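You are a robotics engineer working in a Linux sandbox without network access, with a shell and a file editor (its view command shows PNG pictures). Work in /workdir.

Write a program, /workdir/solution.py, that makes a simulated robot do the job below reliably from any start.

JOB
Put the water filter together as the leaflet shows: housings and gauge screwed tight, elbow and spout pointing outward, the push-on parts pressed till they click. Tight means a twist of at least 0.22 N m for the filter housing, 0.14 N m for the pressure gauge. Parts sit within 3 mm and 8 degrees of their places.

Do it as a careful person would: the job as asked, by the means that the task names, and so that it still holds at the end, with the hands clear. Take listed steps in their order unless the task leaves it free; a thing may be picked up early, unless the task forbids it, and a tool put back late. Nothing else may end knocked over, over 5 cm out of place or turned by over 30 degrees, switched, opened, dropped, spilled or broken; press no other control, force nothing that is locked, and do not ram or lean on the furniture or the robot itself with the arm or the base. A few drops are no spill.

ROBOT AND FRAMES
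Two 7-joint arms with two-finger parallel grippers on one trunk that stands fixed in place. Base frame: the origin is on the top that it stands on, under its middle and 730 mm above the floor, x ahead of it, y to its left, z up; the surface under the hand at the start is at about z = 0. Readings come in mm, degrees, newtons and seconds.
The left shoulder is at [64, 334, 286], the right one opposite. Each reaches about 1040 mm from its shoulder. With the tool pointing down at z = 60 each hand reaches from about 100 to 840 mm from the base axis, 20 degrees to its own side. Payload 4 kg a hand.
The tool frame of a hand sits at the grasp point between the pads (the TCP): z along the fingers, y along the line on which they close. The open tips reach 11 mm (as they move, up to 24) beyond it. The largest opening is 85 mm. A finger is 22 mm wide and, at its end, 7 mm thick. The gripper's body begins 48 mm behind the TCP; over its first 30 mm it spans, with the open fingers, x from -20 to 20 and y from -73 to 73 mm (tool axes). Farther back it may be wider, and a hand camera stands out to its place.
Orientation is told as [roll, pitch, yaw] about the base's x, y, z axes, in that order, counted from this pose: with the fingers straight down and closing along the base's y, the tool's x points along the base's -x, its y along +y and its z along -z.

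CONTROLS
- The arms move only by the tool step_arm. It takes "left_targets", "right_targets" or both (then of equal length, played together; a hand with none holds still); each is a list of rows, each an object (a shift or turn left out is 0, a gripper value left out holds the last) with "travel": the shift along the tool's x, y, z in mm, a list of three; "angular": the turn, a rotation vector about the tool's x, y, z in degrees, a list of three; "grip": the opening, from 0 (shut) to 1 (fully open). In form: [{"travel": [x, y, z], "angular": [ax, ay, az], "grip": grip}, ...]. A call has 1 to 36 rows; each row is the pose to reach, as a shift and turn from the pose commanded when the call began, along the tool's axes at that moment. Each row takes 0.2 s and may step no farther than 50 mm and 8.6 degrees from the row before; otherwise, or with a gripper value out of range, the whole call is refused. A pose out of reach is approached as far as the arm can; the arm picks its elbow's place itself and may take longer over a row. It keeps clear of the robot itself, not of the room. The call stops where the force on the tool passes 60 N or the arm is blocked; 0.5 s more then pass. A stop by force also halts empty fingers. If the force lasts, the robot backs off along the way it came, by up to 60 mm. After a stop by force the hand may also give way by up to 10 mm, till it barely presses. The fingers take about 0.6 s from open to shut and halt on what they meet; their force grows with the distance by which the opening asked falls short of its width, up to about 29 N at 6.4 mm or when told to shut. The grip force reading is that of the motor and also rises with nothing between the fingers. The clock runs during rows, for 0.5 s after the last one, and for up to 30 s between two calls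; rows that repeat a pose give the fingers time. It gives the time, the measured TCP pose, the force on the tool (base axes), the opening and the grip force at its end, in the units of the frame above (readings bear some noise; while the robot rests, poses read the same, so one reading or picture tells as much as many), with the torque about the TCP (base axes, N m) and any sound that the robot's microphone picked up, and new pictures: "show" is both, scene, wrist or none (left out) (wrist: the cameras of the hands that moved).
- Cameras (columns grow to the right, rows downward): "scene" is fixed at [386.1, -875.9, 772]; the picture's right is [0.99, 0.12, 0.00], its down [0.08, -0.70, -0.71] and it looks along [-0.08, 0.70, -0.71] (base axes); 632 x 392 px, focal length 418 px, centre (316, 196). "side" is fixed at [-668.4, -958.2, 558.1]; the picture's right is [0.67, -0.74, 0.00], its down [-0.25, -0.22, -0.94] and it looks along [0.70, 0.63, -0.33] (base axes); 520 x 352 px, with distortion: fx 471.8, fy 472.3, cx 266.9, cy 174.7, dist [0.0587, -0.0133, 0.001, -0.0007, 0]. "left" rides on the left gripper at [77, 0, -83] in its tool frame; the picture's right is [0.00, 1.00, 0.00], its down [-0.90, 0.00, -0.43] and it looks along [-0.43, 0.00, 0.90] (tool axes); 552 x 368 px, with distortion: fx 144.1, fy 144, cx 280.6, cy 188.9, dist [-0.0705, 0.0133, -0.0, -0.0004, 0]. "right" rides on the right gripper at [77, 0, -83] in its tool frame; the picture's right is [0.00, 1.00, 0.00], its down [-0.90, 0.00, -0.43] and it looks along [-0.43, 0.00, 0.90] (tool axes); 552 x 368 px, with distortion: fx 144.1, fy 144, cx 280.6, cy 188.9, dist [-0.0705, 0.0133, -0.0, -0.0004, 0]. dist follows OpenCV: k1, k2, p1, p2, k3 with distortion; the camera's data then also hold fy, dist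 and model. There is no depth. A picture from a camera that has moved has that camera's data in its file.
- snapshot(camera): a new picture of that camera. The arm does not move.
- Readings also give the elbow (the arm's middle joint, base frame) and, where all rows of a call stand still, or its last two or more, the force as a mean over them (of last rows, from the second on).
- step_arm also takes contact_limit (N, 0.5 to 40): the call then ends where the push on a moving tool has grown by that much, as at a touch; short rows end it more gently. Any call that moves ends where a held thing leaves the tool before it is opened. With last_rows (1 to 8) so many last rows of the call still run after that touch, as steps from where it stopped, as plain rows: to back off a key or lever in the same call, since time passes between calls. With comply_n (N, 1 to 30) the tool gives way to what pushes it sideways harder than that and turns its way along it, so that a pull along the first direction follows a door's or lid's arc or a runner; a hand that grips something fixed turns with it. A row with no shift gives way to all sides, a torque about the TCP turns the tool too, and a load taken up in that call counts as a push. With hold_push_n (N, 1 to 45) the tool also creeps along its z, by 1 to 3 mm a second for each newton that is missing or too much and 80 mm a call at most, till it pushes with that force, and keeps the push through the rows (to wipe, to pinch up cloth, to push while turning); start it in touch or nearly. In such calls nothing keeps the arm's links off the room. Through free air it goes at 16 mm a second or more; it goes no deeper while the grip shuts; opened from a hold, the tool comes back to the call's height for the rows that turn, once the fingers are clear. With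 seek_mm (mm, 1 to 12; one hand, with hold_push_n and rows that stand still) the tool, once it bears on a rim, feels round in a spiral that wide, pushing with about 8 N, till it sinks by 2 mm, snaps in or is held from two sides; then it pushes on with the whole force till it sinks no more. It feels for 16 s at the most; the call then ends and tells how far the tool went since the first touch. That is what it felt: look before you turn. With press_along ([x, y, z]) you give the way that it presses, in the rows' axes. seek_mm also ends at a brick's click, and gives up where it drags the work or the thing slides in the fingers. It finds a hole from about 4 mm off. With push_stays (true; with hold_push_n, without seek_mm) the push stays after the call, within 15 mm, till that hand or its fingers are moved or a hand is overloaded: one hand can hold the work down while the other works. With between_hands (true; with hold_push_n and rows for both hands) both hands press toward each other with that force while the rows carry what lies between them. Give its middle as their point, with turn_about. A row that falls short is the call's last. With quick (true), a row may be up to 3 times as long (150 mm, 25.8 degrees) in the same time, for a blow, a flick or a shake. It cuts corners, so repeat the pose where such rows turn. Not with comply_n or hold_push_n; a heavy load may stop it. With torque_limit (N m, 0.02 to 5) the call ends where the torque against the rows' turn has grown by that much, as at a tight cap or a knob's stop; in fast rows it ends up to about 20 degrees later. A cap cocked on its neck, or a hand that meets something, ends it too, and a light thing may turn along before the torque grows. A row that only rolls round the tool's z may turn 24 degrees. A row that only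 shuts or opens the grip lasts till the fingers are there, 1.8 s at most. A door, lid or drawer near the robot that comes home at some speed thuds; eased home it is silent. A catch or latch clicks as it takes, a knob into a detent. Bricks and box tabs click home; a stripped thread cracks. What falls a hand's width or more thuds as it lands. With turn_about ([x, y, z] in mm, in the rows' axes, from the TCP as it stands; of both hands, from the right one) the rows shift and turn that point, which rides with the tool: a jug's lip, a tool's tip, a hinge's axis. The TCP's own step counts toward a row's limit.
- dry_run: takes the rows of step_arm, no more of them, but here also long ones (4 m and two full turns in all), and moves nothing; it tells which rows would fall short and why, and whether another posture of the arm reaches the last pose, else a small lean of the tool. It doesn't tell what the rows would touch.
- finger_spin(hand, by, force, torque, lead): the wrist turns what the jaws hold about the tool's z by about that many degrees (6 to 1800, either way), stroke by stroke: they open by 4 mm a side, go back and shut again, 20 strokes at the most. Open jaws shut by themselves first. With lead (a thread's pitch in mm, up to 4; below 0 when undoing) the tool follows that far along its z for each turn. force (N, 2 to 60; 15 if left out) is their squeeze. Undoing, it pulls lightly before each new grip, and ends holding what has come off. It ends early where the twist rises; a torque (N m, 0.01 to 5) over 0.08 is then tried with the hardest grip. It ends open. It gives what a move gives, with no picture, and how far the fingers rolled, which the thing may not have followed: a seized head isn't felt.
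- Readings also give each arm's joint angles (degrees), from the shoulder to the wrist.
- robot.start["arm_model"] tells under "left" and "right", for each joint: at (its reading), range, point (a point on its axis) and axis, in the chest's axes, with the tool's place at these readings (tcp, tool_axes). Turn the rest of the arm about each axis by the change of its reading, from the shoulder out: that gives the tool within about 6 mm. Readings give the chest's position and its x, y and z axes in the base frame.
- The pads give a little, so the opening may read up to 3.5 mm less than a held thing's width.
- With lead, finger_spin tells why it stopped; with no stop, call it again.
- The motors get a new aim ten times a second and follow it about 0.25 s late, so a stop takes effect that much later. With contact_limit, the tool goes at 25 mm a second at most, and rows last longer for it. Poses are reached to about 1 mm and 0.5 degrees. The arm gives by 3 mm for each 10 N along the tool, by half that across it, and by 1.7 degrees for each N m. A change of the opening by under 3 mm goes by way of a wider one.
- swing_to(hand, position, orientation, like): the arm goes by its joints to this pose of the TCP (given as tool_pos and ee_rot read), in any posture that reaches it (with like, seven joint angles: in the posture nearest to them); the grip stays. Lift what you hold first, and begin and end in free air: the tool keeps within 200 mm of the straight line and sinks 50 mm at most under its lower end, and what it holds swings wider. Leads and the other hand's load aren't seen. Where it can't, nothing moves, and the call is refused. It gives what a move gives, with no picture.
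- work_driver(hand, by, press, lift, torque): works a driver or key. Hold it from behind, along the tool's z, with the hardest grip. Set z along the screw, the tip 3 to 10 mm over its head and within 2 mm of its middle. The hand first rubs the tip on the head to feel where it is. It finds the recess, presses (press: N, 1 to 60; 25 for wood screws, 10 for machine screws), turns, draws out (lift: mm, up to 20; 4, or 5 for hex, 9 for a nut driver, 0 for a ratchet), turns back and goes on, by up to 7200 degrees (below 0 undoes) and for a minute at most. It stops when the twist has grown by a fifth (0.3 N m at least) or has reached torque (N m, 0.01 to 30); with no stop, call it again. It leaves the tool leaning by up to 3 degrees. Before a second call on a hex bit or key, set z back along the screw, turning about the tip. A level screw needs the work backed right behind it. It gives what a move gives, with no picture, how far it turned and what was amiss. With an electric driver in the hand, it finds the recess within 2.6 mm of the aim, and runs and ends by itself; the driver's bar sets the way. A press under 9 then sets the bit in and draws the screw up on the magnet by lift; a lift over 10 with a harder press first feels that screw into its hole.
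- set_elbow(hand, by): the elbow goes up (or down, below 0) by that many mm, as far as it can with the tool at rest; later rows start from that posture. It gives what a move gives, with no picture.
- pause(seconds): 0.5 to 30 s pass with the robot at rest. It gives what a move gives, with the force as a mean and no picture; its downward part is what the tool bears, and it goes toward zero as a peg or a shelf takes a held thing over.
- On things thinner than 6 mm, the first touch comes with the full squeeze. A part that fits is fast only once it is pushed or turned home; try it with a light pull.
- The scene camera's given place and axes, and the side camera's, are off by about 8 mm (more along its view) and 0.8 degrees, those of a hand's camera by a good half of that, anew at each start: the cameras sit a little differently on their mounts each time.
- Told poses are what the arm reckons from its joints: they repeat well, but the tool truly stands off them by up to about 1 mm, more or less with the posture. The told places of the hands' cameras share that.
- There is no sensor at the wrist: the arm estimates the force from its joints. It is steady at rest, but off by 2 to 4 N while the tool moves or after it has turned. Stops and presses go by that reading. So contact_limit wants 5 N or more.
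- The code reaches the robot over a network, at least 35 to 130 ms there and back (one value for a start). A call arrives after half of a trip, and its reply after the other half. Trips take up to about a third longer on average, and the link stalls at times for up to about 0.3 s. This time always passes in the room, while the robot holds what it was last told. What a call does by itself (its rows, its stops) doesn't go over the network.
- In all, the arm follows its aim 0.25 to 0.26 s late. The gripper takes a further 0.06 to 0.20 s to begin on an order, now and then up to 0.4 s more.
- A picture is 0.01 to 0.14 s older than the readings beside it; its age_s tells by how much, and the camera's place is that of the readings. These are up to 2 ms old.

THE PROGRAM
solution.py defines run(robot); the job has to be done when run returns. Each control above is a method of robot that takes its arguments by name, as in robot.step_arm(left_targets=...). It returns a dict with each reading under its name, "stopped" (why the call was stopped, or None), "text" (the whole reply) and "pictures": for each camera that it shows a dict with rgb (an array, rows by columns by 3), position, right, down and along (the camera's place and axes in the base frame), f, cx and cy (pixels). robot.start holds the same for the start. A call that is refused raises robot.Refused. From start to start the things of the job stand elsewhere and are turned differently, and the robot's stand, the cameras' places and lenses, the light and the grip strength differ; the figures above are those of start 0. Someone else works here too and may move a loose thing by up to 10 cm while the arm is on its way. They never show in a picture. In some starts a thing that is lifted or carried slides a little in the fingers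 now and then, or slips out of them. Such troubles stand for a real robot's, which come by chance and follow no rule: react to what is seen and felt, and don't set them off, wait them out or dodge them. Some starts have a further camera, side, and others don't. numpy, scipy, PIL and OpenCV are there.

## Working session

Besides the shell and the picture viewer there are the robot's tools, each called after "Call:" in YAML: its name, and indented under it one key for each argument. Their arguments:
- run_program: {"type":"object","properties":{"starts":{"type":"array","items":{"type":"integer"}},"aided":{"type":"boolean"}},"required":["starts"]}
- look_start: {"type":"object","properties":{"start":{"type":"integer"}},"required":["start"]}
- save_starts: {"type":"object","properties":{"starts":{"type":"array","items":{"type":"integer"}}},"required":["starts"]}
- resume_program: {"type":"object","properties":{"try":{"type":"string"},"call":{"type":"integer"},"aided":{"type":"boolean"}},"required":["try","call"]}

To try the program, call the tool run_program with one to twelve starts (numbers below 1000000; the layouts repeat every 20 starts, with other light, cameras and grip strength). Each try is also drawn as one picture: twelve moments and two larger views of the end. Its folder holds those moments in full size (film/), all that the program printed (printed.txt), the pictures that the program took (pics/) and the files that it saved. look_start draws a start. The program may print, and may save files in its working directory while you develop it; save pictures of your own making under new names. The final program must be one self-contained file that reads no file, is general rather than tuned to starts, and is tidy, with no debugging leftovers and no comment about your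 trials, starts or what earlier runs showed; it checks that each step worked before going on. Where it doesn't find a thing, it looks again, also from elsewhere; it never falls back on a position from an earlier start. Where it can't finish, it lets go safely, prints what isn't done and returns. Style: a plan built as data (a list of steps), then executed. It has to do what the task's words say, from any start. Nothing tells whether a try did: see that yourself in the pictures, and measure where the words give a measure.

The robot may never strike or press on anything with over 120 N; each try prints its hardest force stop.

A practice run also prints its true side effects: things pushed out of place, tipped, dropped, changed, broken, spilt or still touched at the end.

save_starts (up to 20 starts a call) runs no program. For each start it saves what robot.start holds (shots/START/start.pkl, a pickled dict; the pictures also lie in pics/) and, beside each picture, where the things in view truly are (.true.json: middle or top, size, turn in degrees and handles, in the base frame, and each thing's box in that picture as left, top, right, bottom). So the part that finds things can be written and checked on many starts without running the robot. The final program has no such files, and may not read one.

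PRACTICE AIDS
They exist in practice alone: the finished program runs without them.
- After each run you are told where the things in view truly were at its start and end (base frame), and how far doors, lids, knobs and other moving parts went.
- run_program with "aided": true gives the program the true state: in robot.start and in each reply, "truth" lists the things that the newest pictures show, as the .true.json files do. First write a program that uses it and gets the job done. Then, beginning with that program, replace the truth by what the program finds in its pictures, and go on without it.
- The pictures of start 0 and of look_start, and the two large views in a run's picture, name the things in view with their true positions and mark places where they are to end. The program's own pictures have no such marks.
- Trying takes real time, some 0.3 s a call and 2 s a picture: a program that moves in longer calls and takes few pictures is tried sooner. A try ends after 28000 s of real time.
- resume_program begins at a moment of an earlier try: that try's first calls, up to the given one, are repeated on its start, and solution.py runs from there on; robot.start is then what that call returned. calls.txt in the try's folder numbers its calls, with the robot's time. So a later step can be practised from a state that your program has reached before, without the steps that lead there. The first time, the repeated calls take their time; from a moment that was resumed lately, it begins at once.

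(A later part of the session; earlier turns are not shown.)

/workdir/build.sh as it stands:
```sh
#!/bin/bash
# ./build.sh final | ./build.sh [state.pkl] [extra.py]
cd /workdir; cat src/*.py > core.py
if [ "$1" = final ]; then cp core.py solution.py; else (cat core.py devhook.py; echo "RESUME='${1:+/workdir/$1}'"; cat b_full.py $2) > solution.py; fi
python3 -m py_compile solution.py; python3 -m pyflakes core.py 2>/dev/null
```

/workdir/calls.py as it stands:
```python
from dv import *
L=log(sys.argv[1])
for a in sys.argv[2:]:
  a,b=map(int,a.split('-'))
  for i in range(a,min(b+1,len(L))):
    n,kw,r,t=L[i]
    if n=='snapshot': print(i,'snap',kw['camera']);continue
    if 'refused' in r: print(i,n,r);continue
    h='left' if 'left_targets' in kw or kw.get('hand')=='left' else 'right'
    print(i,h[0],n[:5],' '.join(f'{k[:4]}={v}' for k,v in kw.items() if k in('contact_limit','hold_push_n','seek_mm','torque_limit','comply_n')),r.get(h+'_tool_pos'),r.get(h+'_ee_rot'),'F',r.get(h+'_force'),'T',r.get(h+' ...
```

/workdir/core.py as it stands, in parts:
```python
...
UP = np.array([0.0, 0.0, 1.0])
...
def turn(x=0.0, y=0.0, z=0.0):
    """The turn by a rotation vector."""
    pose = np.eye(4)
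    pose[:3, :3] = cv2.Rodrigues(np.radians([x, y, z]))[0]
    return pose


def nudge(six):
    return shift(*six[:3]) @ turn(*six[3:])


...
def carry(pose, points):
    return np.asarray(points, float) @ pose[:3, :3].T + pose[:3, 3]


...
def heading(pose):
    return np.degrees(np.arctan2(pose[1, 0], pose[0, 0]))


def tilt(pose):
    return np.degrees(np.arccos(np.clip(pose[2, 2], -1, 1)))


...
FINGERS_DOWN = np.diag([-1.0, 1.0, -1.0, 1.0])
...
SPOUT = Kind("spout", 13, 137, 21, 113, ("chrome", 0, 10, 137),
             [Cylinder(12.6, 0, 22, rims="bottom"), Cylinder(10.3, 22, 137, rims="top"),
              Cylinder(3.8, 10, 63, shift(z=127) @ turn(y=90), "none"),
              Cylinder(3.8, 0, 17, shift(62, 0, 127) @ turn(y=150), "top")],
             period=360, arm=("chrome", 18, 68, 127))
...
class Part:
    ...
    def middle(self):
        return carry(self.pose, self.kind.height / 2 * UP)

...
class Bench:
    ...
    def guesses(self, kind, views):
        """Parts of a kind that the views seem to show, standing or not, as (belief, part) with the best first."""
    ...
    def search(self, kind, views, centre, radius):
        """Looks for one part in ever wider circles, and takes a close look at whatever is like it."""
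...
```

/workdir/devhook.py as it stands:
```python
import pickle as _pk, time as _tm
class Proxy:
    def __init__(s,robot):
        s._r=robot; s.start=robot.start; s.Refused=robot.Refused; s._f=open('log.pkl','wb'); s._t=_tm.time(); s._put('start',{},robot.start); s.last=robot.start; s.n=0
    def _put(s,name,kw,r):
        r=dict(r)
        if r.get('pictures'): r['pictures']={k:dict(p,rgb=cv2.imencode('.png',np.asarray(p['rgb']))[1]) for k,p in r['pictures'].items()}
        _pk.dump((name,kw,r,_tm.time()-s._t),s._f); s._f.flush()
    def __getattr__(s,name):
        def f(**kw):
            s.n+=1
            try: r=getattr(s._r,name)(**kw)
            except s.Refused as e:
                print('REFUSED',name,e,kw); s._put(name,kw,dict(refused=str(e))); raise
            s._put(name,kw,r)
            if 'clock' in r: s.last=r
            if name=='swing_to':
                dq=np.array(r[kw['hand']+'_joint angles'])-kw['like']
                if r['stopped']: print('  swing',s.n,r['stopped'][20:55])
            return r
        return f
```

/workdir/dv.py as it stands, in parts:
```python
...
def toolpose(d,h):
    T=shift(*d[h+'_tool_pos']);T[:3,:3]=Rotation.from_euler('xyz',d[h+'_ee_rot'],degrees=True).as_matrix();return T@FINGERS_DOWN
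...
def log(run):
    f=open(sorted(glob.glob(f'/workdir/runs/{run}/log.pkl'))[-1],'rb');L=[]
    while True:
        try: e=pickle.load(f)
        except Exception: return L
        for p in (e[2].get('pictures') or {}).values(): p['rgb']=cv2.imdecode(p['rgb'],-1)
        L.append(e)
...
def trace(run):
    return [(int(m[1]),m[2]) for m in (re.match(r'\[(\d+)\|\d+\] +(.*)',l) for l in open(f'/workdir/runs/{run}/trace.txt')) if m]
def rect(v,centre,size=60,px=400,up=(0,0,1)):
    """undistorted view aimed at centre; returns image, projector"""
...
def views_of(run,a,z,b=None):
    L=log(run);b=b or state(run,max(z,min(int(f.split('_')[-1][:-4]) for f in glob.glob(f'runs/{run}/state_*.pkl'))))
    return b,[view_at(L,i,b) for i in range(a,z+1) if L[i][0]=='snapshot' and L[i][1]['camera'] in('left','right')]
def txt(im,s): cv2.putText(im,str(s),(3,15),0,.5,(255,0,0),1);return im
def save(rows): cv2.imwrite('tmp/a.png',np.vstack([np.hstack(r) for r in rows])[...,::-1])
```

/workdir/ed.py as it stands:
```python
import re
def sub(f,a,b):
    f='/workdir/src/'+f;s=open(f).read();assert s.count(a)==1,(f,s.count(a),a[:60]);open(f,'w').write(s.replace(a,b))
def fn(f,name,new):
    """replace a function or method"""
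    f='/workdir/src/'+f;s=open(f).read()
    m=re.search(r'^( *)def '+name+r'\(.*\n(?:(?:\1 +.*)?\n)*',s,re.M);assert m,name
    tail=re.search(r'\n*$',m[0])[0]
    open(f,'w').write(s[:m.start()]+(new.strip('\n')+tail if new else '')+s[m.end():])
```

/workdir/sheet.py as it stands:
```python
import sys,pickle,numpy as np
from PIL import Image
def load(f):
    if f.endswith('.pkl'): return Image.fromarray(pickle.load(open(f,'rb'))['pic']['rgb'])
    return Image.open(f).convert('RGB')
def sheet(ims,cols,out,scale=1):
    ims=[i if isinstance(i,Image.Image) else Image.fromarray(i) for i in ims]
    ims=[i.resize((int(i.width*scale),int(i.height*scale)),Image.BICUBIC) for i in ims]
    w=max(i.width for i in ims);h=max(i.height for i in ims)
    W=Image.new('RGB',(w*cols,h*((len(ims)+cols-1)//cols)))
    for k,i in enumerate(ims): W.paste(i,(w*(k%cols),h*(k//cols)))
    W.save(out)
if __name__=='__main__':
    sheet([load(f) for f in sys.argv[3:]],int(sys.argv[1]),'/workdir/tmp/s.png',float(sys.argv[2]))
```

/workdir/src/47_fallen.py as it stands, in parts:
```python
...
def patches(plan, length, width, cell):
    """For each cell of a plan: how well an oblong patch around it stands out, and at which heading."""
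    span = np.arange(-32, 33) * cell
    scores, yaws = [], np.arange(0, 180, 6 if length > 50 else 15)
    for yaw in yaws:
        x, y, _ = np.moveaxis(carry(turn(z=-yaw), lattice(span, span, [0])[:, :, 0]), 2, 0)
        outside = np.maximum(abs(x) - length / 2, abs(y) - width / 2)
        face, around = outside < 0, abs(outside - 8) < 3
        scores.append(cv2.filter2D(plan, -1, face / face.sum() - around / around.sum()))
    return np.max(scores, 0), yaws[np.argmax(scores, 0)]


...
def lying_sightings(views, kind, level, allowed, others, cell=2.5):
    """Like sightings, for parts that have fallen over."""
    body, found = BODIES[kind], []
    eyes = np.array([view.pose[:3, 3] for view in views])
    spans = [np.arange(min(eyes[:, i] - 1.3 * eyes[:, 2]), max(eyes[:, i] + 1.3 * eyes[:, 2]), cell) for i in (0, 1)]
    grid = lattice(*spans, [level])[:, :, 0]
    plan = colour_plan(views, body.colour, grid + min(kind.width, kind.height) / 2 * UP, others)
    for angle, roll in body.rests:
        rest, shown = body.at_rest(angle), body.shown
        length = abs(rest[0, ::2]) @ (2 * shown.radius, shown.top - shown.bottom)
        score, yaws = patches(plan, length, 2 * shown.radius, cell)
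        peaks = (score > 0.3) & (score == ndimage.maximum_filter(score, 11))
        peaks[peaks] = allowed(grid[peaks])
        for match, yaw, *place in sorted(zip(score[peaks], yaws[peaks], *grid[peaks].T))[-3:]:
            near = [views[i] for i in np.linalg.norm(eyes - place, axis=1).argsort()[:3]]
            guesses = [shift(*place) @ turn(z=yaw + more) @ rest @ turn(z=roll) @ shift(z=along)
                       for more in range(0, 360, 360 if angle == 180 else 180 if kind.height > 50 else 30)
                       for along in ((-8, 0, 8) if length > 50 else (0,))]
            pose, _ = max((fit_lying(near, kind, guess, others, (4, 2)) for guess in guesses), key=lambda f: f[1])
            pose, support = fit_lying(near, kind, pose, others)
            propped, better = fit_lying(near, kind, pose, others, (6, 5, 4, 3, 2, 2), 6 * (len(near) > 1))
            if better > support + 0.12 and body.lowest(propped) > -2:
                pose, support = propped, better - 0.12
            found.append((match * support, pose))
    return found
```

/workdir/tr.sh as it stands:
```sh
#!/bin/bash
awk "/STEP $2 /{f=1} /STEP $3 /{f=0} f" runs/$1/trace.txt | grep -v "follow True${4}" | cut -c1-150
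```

View /workdir/tmp/a.png

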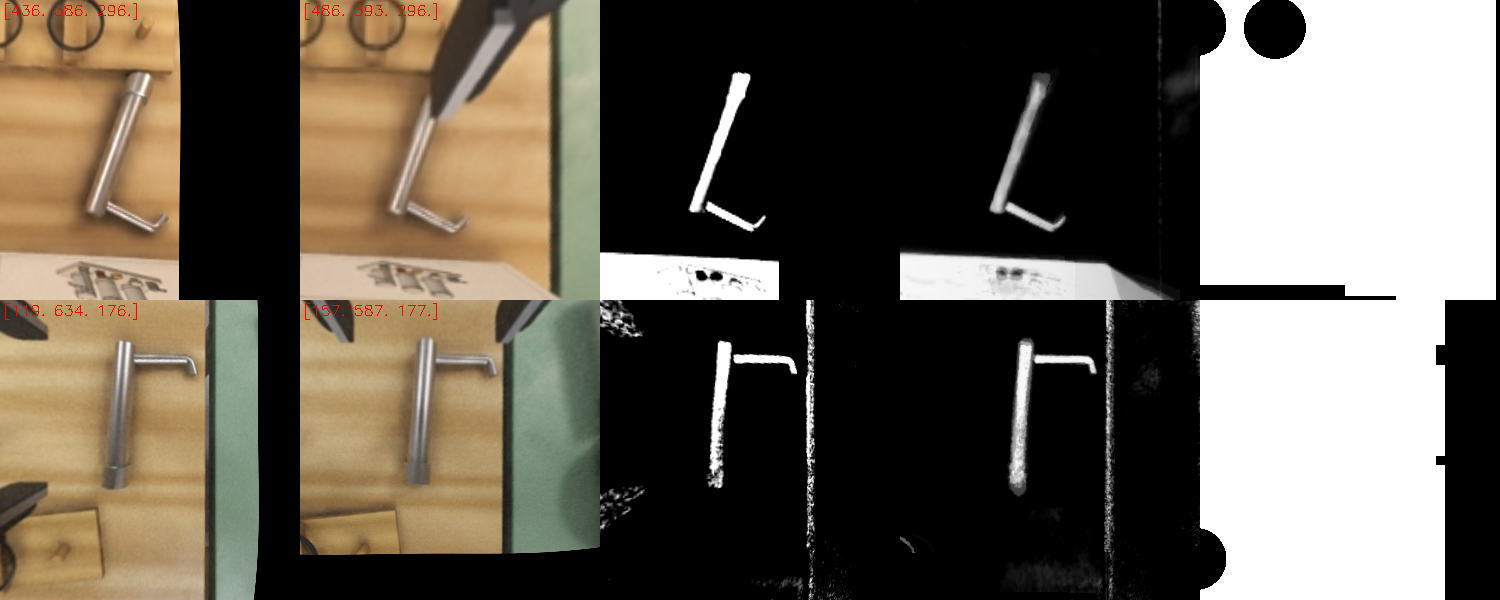

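```bash
cd /workdir && cat > e.py <<'E'
from ed import *
sub('47_fallen.py','''        face, around = outside < 0, abs(outside - 8) < 3
        scores.append(cv2.filter2D(plan, -1, face / face.sum() - around / around.sum()))
''','''        masks = (outside < 0) & (abs(y) < 0.3 * width), *((abs(outside - 8) < 3) & side for side in (y < 0, y > 0))
        stripe, *sides = (cv2.filter2D(plan, -1, mask / mask.sum()) for mask in masks)
        scores.append(stripe - 0.8 * np.maximum(*sides) - 0.5 * np.minimum(*sides))
''')
sub('47_fallen.py','''            found.append((match * support, pose))
''','''            if allowed(carry(pose, np.outer(np.linspace(0.2, 0.8, 5), kind.height * UP))).all():
                found.append((match * support, pose))
''')
E
python3 e.py; ./build.sh; cat > t7.py <<'E'
from dv import *
P=lambda F:print([('%.2f'%f,*p.middle().round().astype(int).tolist(),round(tilt(p.pose))) for f,p in F[:3]])
for run,a,n in (('030_start65',1,46),('030_start48',1,43),('030_start48',44,62)):
    b,V=views_of(run,a,n);print(len(V));P(b.guesses(SPOUT,V))
E
python3 t7.py > tmp/r0.txt 2>&1 & cat > t8.py <<'E'
from dv import *
r=[]
b,V=views_of('030_start44',460,467);r.append(txt(rect(V[-1],np.array([110,-8,4.]),150,380)[0],'collar'))
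b,V=views_of('030_start58',252,252);r.append(txt(rect(V[-1],np.array([423,207,32.]),80,380)[0],'ring'))
b,V=views_of('030_start58',219,220);r.append(txt(rect(V[-1],np.array([423,207,38.]),80,380)[0],'ring ease'))
L=log('030_start46');im=L[732][2]['pictures']['scene']['rgb'][:380];r.append(im)
save([r])
for run,i in (('030_start46',729),('030_start58',352)):
    L=log(run)
    for j in (i-5,i): print(L[j][0],{k:np.round(v) if k in('position','orientation','like') else '' for k,v in L[j][1].items()},L[j][2].get('stopped'),L[j][2].get('refused'),[np.round(v) for k,v in L[j][2].items() if k.startswith(L[j][1].get('hand','x')) and k[-3:] in('pos','rot','les')])
E
python3 t8.py; wait; cat tmp/r0.txt; ./tr.sh 030_start58 5 6 | grep "CHOOSE\|stood\|TROUB\|LOST" | tail -n +5 | cut -c1-125 | tr -d "'"; ./tr.sh 030_start48 5 6 | grep "CHOOSE\|stood\|TROUB\|LOST\|load"| cut -c1-125 | tr -d "'"
```

```text
step_arm {'right_targets': ''} None None []
swing_to {'hand': '', 'position': array([ 170., -110.,  240.]), 'orientation': array([  0.,   0., 135.]), 'like': array([  63.,   -4.,    0.,  123.,    0.,   60., -108.])} stopped (right hand): the held thing left the tool; the commanded pose is now the measured one None [array([ 192., -135.,  217.]), array([   0.,   -8., -120.]), array([ 53.,   3.,  -3., 122.,   1.,  63.,   3.])]
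step_arm {'left_targets': ''} None None []
swing_to {'hand': '', 'position': array([210., 620., 264.]), 'orientation': array([  0.,   0., 135.]), 'like': array([-63.,   6.,   0., 109.,   0.,  65., 108.])} stopped (left hand): the held thing left the tool; the commanded pose is now the measured one None [array([313., 497., 240.]), array([ 12.,  29., 122.]), array([-65.,  20., -12., 105., -18.,  78., 121.])]
14
[('0.13', 402, 528, 68, 0), ('0.12', 433, 221, 12, 91), ('0.12', 398, 463, 68, 0)]
14
[('0.35', 114, 593, 12, 91), ('0.30', 114, 590, 12, 91), ('0.28', 114, 597, 12, 91)]
4
[('0.31', 114, 591, 12, 91), ('0.29', 116, 591, 12, 91), ('0.22', 117, 590, 12, 91)]
[352|585] TROUBLE the left hand did not get where it was sent
[369|625] CHOOSE 5 green cartridge (266, 533, 18, 90) (left, lean, -135, tw, 0, yaw, 0) via [340.6 701.1  17.9  52.9]
[373|651]  LOST [(green cartridge, array([291.1, 491.3,  18. , 120.7]))] sup 0.00 like 0.00
[387|689] CHOOSE 5 green cartridge (266, 533, 18, 90) (left, lean, -135, tw, 0, yaw, 0) via [340.6 701.1  17.9  52.9]
[391|713]  LOST [(green cartridge, array([291.1, 491.3,  18. , 120.7]))] sup 0.00 like 0.00
[405|750] CHOOSE 5 green cartridge (266, 534, 18, 90) (left, lean, -135, tw, 0, yaw, 0) via [340.6 701.1  17.9  52.9]
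[409|775]  LOST [(green cartridge, array([291.1, 491.5,  18. , 120.7]))] sup 0.00 like 0.00
[423|813] CHOOSE 5 green cartridge (266, 533, 18, 90) (left, lean, -135, tw, 0, yaw, 0) via [340.6 701.1  17.9  52.9]
[427|836]  LOST [(green cartridge, array([291.1, 491.2,  18. , 120.6]))] sup 0.00 like 0.00
[441|874] CHOOSE 5 green cartridge (266, 534, 18, 90) (left, lean, -135, tw, 0, yaw, 0) via [340.6 701.1  17.9  52.9]
[445|899]  LOST [(green cartridge, array([291. , 491.3,  18. , 120.6]))] sup 0.00 like 0.00
[459|936] CHOOSE 5 green cartridge (266, 533, 18, 90) (left, lean, -135, tw, 0, yaw, 0) via [340.6 701.1  17.9  52.9]
[463|961]  LOST [(green cartridge, array([291. , 491.4,  18. , 120.7]))] sup 0.00 like 0.00
[477|1010] CHOOSE 5 green cartridge (266, 533, 18, 90) (left, lean, -135, tw, 0, yaw, 0) via [340.6 701.1  17.9  52.9
[481|1034]  LOST [(green cartridge, array([291.2, 491.3,  18. , 120.6]))] sup 0.00 like 0.00
[495|1072] CHOOSE 5 green cartridge (266, 534, 18, 90) (left, lean, -135, tw, 0, yaw, -350) via [340.6 701.1  17.9  5
[513|1127]  stood (cartridge, 371, 741, 24, 85)
[513|1127] CHOOSE 5 green cartridge (370, 740, 22, 85) (left, lean, -55, tw, 0, yaw, -10) via [510. 150.   0.   0.]
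[516|1166] CHOOSE 5 green cartridge (368, 742, 22, 85) (left, lean, -55, tw, 0, yaw, 0) via [510. 150.   0.   0.]
[536|1231]  stood (cartridge, 511, 150, 49, 0)
[536|1231] TROUBLE the green cartridge could not be picked up
[411|1043] CHOOSE 5 green cartridge (422, 319, 49, 0) (left, lean, 0, tw, 0, yaw, -30) via None
[425|1072] TROUBLE the green cartridge is not in the fingers
[440|1093] CHOOSE 5 green cartridge (344, 354, 18, 90) (left, lean, -55, tw, 0, yaw, -350) via [480.  10.   0.   0.]
[454|1150]  load [-0.4  0.3 -0.  -0.  -0.  -0. ] sup 0.64 0.66 [ 0.2 -0.3  0.2  0.   1.4  0. ]
[455|1152] TROUBLE the green cartridge is not in the fingers
[474|1194] CHOOSE 5 green cartridge (507, -8, 18, 90) (right, lean, 60, tw, 0, yaw, -190) via [ 330. -320.    0.    0
[492|1262]  load [ 0.  -0.5  0.  -0.  -0.  -0. ] sup 0.67 0.76 [-0.4  0.4 -0.7  0.   2.6  0. ]
[497|1270]  stood (cartridge, 331, -320, 50, 0)
[497|1270] CHOOSE 5 green cartridge (330, -320, 49, 0) (right, lean, 0, tw, 0, yaw, -350) via None
[510|1293]  load [ 0.2 -0.9  0.  -0.  -0.  -0. ] sup 0.73 0.73 [ 0.3  0.8 -0.4  0.   0.2  0. ]
[512|1294]  load [-0.1  0.1  0.  -0.  -0.  -0. ] sup 0.76 0.76 [-0.2 -0.1  0.1  0.   0.1  0. ]
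```

View /workdir/tmp/a.png

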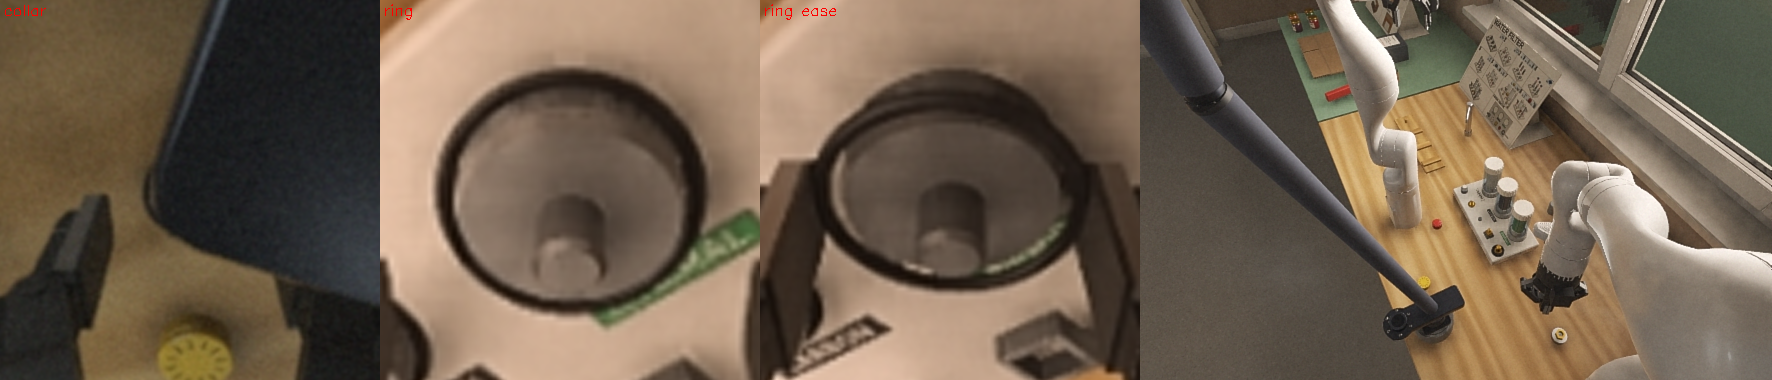

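```bash
cd /workdir && for d in runs/030_*; do awk -v r=${d: -2} '/CHOOSE/{c=$0;sub(/.*CHOOSE /,"",c);sub(/\([-0-9, ]*\) /,"",c);sub(/, .tw.*/,"",c)} / peck /{print r,c,$3,$5,$7,$8,$9,$10}' $d/trace.txt; done | tr -d "'" | paste -sd';' ; grep -h " ease" runs/030_*/trace.txt | sed 's/.*ease//; s/\[[^[]*$//' | tr -s ' ' | paste -sd'' | cut -c1-900; python3 calls.py 030_start48 449-455 | cut -c1-170; python3 calls.py 030_start58 344-347 | cut -c1-170;  python3 calls.py 030_start58 219-222 | cut -c1-170
```

```text
44 0 sealing ring (right, lean, 0 1 33.6 [-0.4 -0.3] [] ;44 2 sealing ring (right, lean, -15 1 36.4 [-0.5 0.3] [] ;46 0 sealing ring (left, lean, 0 1 37.4 [-0.8 0.4] [] ;46 1 sealing ring (left, lean, 0 1 33.5 [-0.8 0.8] [] ;46 13 valve (right, lean, 8 7 34.8 [ 0.5 -1.7] [];48 0 sealing ring (left, lean, 4 37 34.9 [-0.4 -0.1] [] ;48 0 sealing ring (left, lean, 0 1 32.6 [-0.7 1. ] [];48 12 spout collar (right, lean, -4 17 31.6 [-0.5 -2. ] [];48 16 month marker (right, lean, 8 1 31.1 [-1.3 0.9] [snap] ;48 17 valve knob (right, lean, 30 20 57.7 [-2.7 -1.1] [pop, snap];48 18 inlet elbow (right, lean, 8 1 39.1 [-0.1 0.6] [] ;50 2 sealing ring (right, lean, 4 1 38.1 [-1.5 -0.5] [] ;50 11 filter housing (right, lean, 8 14 43.2 [-0.9 0.2] [] ;50 11 filter housing (right, lean, 8 15 44.7 [1.9 0.2] [] ;50 11 filter housing (right, lean, 8 7 45.1 [ 1.1 -0.5] [];50 11 filter housing (right, lean, 8 24 45.9 [-0.9 -0.4] [] ;50 12 spout collar (left, lean, -4 3 32.8 [0.7 0.1] [] ;50 17 valve knob (right, lean, 22 4 57.4 [-0.7 1.2] [pop, snap];54 18 inlet elbow (right, lean, 8 1 29.5 [0.1 0.1] [] ;55 2 sealing ring (left, lean, 0 37 32.6 [1.7 0.3] [] ;57 0 sealing ring (left, lean, 0 8 40.5 [-1.2 0.7] [] ;57 14 inlet screen (right, lean, 0 1 32.5 [ 0. -0.1] [];57 17 valve knob (left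, lean, 4 2 56.2 [-1.1 0.4] [] ;57 18 inlet elbow (right, lean, 0 1 39.9 [0. 0.5] [] ;58 2 sealing ring (left, lean, 8 8 37.3 [-1.5 1. ] [];58 3 white cartridge (left, lean, 0 1 54.9 [-1.2 0. ] [];72 1 sealing ring (left, lean, 0 30 32.9 [-1. -0.6] [] ;72 8 centering cap (left, lean, 4 1 137.4 [ 0.1 -0.2] []
449 l step_  [350.8, 364.2, 31.6] [-12.0, -34.2, -105.4] F [0.9, -1.5, -1.1] T -0.25 w 34.4  
450 l step_  [350.0, 364.2, 241.5] [-12.0, -34.3, -105.4] F [-0.1, -0.6, -3.8] T 0.0 w 34.4  
451 l swing  [349.7, 261.5, 261.5] [-0.1, 0.1, -174.1] F [0.8, 1.9, -3.3] T -0.39 w 34.4  
452 l swing  [270.0, 69.5, 251.3] [0.0, -0.1, 125.8] F [3.1, 1.5, -2.7] T -0.28 w 34.4  
453 l swing  [468.9, 19.3, 239.5] [0.1, 55.0, 139.8] F [1.5, 0.5, -3.8] T -0.59 w 34.4  
454 snap left
455 l step_  [470.3, 17.5, 74.7] [0.2, 55.5, 140.4] F [1.0, 0.9, -2.1] T -0.5 w 0.0 thud 
344 l step_ cont=10 [313.6, 497.5, 31.6] [11.6, 29.5, 121.6] F [0.7, -0.6, 0.0] T 0.2 w 52.5  
345 snap left
346 l step_  [313.7, 497.6, 31.5] [11.6, 29.5, 121.6] F [0.8, -0.4, 0.5] T 0.24 w 34.5  
347 l step_  [312.5, 496.4, 240.5] [11.4, 29.2, 121.5] F [1.5, -1.0, 0.0] T -0.24 w 0.0 thud 
219 l step_ cont=6 [425.1, 205.3, 57.5] [-0.5, -9.9, 134.3] F [-0.7, 0.4, 0.1] T 0.0 w 55.5  row 6 (left hand): the force on the tool changed by as much as was as
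220 snap left
221 l step_ cont=6 [425.4, 205.1, 57.2] [-0.5, -9.9, 134.3] F [-0.1, -0.6, -0.6] T -0.1 w 55.5  row 3 (left hand): the force on the tool changed by as much as was as
222 l step_ hold=7 [425.5, 205.0, 54.5] [-0.5, -10.2, 134.3] F [-0.7, -0.1, 6.2] T -0.07 w 55.5  paste: option requires an argument -- 'd'
Try 'paste --help' for more information.
```

```bash
cd /workdir && cat > t7.py <<'E'
from dv import *
import os
for d in sorted(glob.glob('runs/030_*')):
    run=os.path.basename(d);T=trace(run);L=log(run)
    for k,(n,s) in enumerate(T):
        if s.startswith('ease') and not T[k-1][1].startswith('ease'):
            i=T[k-1][0]+1;side=list(L[i][1])[0][:-8];P=lambda j:toolpose(L[j][2] if 'left_tool_pos' in L[j][2] and L[j][0]!='snapshot' else L[j-1][2],side)
            row=L[i][1][side+'_targets'][-1];goal=P(i-1)@nudge(row['travel']+row['angular']);Y=turn(z=-heading(goal))
            E=lambda j:carry(Y,carry(P(j),(0,0,16))-carry(goal,(0,0,16)))+(0,0,45)
            rest=[]
            for m,t in T[k:]:
                rest.append((m,t))
                if t.startswith(('seated','TROUBLE')): break
            pr=[m for m,t in rest if t.startswith('press')][0]
            f=lambda v:'%4.1f %4.1f %4.1f'%tuple(v)
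            print(run[-2:],'ln%3.0f'%tilt(goal@FINGERS_DOWN),f(E(i))[:9],'|',f(E(i+1)),'S' if L[i+1][2]['stopped'] else ' ',[re.search(r'tilt (\S+)',t)[1] for m,t in rest if t.startswith('ease')],'|',f(E(pr-1)),'|',f(E(pr)),[t.split()[1] for m,t in rest if t.startswith('peck')])
E
python3 t7.py | tr -d "'[]"
```

```text
44 ln  1 -0.5  0.4 | -0.3 -0.3 40.0 S 0.1 | -0.3 -0.1 39.3 | -0.6  0.3 33.6 1
44 ln  0 -0.3  0.1 | -0.6  0.1 37.2   1.7 | -0.4  0.3 28.6 | -0.4  0.3 28.4 
44 ln 13 -0.3 -0.4 | -0.4 -0.2 40.1 S 1.5 | -0.0 -0.3 40.3 | -0.8  0.1 36.4 1
46 ln  1 -0.5 -0.1 |  0.2  0.5 39.5 S 1.7 |  0.2  0.5 39.4 | -0.6  0.2 37.4 1
46 ln  1 -0.1 -0.4 |  0.7 -0.1 40.2 S 0.4 |  0.3  0.1 38.9 | -0.2 -0.2 33.5 1
46 ln  3  0.1 -0.0 | -0.2 -0.1 39.8   0.6 | -0.5  0.2 28.7 | -0.5  0.3 28.5 
48 ln  3  0.6 -0.5 |  1.0 -0.1 40.5 S 1.3 |  1.0 -0.1 40.4 |  0.6  0.1 35.0 37
48 ln  0  0.1 -0.1 |  0.6  0.2 40.4 S 1.0 |  0.9  0.1 40.0 | -0.5  0.0 32.7 1
48 ln  0  0.1 -0.8 | -0.4 -0.5 38.6   0.0 | -0.3 -0.2 29.6 | -0.3 -0.2 29.4 
48 ln  9 -0.1  0.1 | -0.6 -0.2 37.4   0.3 | -0.5 -0.2 30.5 | -0.4 -0.1 30.3 
50 ln  4 -0.1 -0.3 | -0.2  0.1 37.3   0.2 | -0.4  0.2 31.2 | -0.3  0.0 31.1 
50 ln  9 -0.2 -0.7 | -0.2 -1.0 37.5   0.0 | -0.4 -0.9 31.9 | -0.3 -0.8 31.7 
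50 ln  4 -0.5  0.3 |  1.2 -0.6 40.9 S 0.6 |  0.6 -0.7 40.8 |  0.5  0.1 38.1 1
54 ln  0  0.2 -0.2 |  0.6  0.1 37.7   0.2 |  0.6  0.1 29.0 |  0.6  0.2 28.9 
54 ln  8  0.4 -0.4 |  0.2  0.1 39.7   0.8 | -0.5 -0.2 29.7 | -0.4 -0.2 29.7 
54 ln 22 -0.3  0.7 | -0.2  0.2 37.8   0.2 | -0.6  0.3 32.1 | -0.6  0.3 31.9 
55 ln  5  0.4 -0.8 | -0.1 -0.6 38.8 S 2.0 | -0.4 -0.6 30.6 | -0.4 -0.6 30.6 
55 ln  1 -0.8 -0.2 | -0.2 -0.2 39.0   1.2 | -0.7 -0.2 28.8 | -0.7 -0.1 28.7 
55 ln  1 -0.4 -0.4 |  0.6 -0.1 40.4 S 0.8 |  0.5 -0.1 39.9 | -0.5 -0.2 32.6 37
55 ln  4 -0.6  0.6 | -0.3  0.0 36.0   0.3 | -0.5  0.2 28.0 | -0.2 -0.3 27.3 
57 ln  0 -0.1  0.2 |  0.7  0.6 40.7 S 0.2 |  0.7  0.6 40.7 |  0.6  0.7 40.5 8
57 ln  0  0.7  0.2 |  0.1  0.1 39.9   0.1 | -0.1  0.2 29.5 | -0.2  0.2 28.3 
57 ln  7  0.4  0.5 |  0.3  0.6 37.7   0.2 |  0.3  0.5 30.7 |  0.3  0.6 30.7 
58 ln  5  0.3  0.0 |  0.2 -0.3 40.2 S 0.0 |  0.3 -0.5 38.2 | -1.1  0.1 29.3 
58 ln  1 -0.5 -0.4 | -0.7  0.5 37.0   0.2 | -0.5 -0.1 29.3 | -0.5 -0.1 29.2 
58 ln 10  0.6  0.5 |  0.8  0.5 40.3 S 1.8 |  1.2  0.5 40.0 |  1.3  0.5 37.3 8
65 ln 14 -0.8 -0.7 | -0.3 -0.3 39.0   0.7 | -0.5 -0.2 29.7 | -0.5 -0.2 29.6 
65 ln  9  0.3 -0.5 |  0.7  0.1 39.7   2.0 | -0.2 -0.4 33.4 | -0.1 -0.2 33.0 
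65 ln 22 -0.3  0.3 | -0.3  0.1 37.5   0.1 |  0.0  0.1 31.2 |  0.0  0.1 31.2 
72 ln  1 -1.2 -0.2 | -0.8 -0.1 36.9   0.1 | -0.6  0.1 28.8 | -0.6  0.2 28.7 
72 ln  1  0.3 -0.1 |  1.0 -0.1 39.6   2.8 |  0.2 -0.1 33.3 |  0.0 -0.2 32.7 30
72 ln  2 -0.0  0.2 | -0.5 -0.1 37.9   1.1 | -0.7  0.0 29.3 | -0.4 -0.1 29.2 
```

```bash
cd /workdir && for d in runs/030_*; do awk '/CHOOSE/{c=$3} / seated /{if(c<3){sub(/.*seated \[/,"");sub(/\] sup/,"");printf "%s/%.0f/%s ",$3,sqrt($4*$4+$5*$5),$7}}' $d/trace.txt; done; echo; ./tr.sh 030_start50 11 12 | grep -v stroke | cut -c1-110 | tail -n +3; python3 - <<'E'
from dv import *
L=log('030_start50');T=trace('030_start50')
n=[m for m,s in T if s.startswith('peck 14')][0]
for i in list(range(n-44,n-36))+list(range(n-3,n+4)): r=L[i][2];print(i,r['right_tool_pos'],r['right_force'],'S' if r['stopped'] else '')
print(r['right_joint angles'])
E
```

```text
-0.6/1/0.78 -1.1/0/0.73 -1.4/1/0.85 -0.6/0/0.81 -0.5/1/0.86 -1./2/0.85 -0.2/0/0.95 -0.5/1/0.92 -0.5/1/0.88 0./1/0.93 -0.7/1/0.89 0.3/0/0.88 -0.3/1/0.85 -0.4/1/0.87 0.3/0/0.83 -0.2/1/0.90 -0.8/2/0.85 -0.6/2/0.89 -0.6/1/0.90 -0.4/2/0.85 0.1/0/0.83 0.2/0/0.91 -0.5/3/0.94 3.1/5/0.82 -0.3/0/0.94 3.1/2/0.79 -0.5/0/0.93 -0.3/2/0.88 -0.1/0/0.97 -0.2/1/0.89 
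[414|715]  load [-5.3  0.2 -1.2  0.   2.8  0. ] sup 0.47 0.86 [ 0.4 -0.2  1.4  0.  -2.8  0. ]
[414|715]  base True [-1.1 -0.7  0.   0.4] sup 0.70
[416|716]  load [-0. -0. -0.  0.  0. -0.] sup 0.86 0.87 [-0.1 -0.   0.1  0.  -0.   0. ]
[416|716]  base True [ 0.6 -0.2  0.   0. ] sup 0.73
[419|727]  press 7  [ 285.8 -205.3   43.2] -> [ 286.1 -205.4   43.2]  
[461|767]  peck 14 caught 43.2 found [-0.9  0.2] []
[463|770]  press 7  [ 284.1 -204.5   44.8] -> [ 284.3 -204.7   44.7]  
[508|812]  peck 15 caught 44.7 found [1.9 0.2] []
[510|815]  press 7  [ 286.  -205.3   45.1] -> [ 286.2 -205.1   45.1]  
[531|835]  peck 7 caught 45.1 found [ 1.1 -0.5] []
[533|838]  press 7  [ 285.6 -204.9   45.9] -> [ 285.6 -204.9   45.9]  
[605|906]  peck 24 caught 45.9 found [-0.9 -0.4] []
[605|906] TROUBLE the filter housing does not go on
[613|918]  load [-1.4 -0.1 -7.9  0.   0.4  0. ] sup 0.44 0.69 [-0.6  0.1  7.9  0.  -0.4  0. ]
[617|925]  stood ('housing', 450, -399, 62, 0)
[618|925] STEP 11 filter housing real 1425
[618|925] CHOOSE 11 filter housing (450, -400, 62, 0) ('right', 'lean', 0, 'tw', 0, 'yaw', 0) via None
[629|947]  load [ 1.1 -0.3 -3.4  0.  -0.4 -0. ] sup 0.57 0.81 [0.4 0.3 3.4 0.  0.4 0. ]
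[629|947]  base True [-2.8  0.2  0.  -0.9] sup 0.72
[631|948]  load [-0.  0. -0.  0. -0. -0.] sup 0.78 0.78 [-0. -0.  0.  0.  0.  0.]
[631|948]  base True [ 0.2 -0.2  0.  -0.3] sup 0.70
[634|959]  press 7  [ 280.8 -206.5   41.7] -> [ 281.  -206.4   41.6]  
[634|959]  on [ 281.  -206.4   41.6] []
[690|1053]  tight True []
417 [284.0, -204.3, 276.1] [1.0, 2.2, -2.6] 
418 [285.1, -204.8, 169.8] [3.1, -3.3, 1.8] S
419 [285.2, -204.7, 169.8] [3.3, -6.6, 6.7] 
420 [284.5, -203.4, 172.3] [0.6, -0.7, -1.3] 
421 [283.8, -203.9, 172.6] [0.9, -1.4, -1.2] 
422 [284.4, -204.6, 169.9] [0.1, -2.4, 11.2] 
423 [283.8, -204.9, 170.7] [0.9, 1.5, -0.4] 
424 [283.6, -204.2, 171.5] [2.9, 0.9, -4.1] 
458 [285.1, -206.0, 173.2] [1.2, -0.7, 8.6] 
459 [284.0, -205.5, 173.7] [0.5, 0.0, -0.3] 
460 [282.0, -204.6, 175.4] [1.4, 0.4, 0.0] 
461 [283.1, -204.1, 171.4] [-0.5, -2.0, 2.1] 
462 [283.4, -204.0, 171.4] [-0.5, -0.4, 1.2] S
463 [283.3, -204.5, 171.3] [0.4, -0.5, 6.0] 
464 [283.2, -204.2, 173.0] [0.4, 0.6, -0.4] 
[29.0, 3.9, -6.3, 131.6, 7.7, 43.3, 98.8]
```

```bash
cd /workdir && wc -l src/*.py && cat build.sh && cat ed.py && ls
```

```text
  249 src/10_geometry.py
  132 src/20_parts.py
  225 src/30_vision.py
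   69 src/40_table.py
  131 src/45_finding.py
  118 src/47_fallen.py
  172 src/50_arms.py
  112 src/60_grasps.py
  286 src/70_bench.py
  453 src/80_work.py
   85 src/85_base.py
   47 src/90_run.py
 2079 total
#!/bin/bash
# ./build.sh final | ./build.sh [state.pkl] [extra.py]
cd /workdir; cat src/*.py > core.py
if [ "$1" = final ]; then cp core.py solution.py; else (cat core.py devhook.py; echo "RESUME='${1:+/workdir/$1}'"; cat b_full.py $2) > solution.py; fi
python3 -m py_compile solution.py; python3 -m pyflakes core.py 2>/dev/null
import re
def sub(f,a,b):
    f='/workdir/src/'+f;s=open(f).read();assert s.count(a)==1,(f,s.count(a),a[:60]);open(f,'w').write(s.replace(a,b))
def fn(f,name,new):
    """replace a function or method"""
    f='/workdir/src/'+f;s=open(f).read()
    m=re.search(r'^( *)def '+name+r'\(.*\n(?:(?:\1 +.*)?\n)*',s,re.M);assert m,name
    tail=re.search(r'\n*$',m[0])[0]
    open(f,'w').write(s[:m.start()]+(new.strip('\n')+tail if new else '')+s[m.end():])
__pycache__
b_full.py
b_survey.py
body.py
build.sh
calls.py
camlib.py
core.py
devhook.py
devlib.py
dims.py
dv.py
e.py
ed.py
fitbase.py
fitlib.py
ins.py
kin.py
mapdraw.py
mkdata.py
mkdata2.py
mkdrops.py
pecks.py
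pics
reach.py
rec.py
runs
sheet.py
shots
slides.py
slips.py
solution.py
src
start0
t.py
t1.py
t10.py
t11.py
t12.py
t13.py
t14.py
t2.py
t3.py
t4.py
t5.py
t6.py
t7.py
t8.py
tmp
tr.sh
x_drop.py
x_gauge.py
x_knob.py
x_reach.py
```

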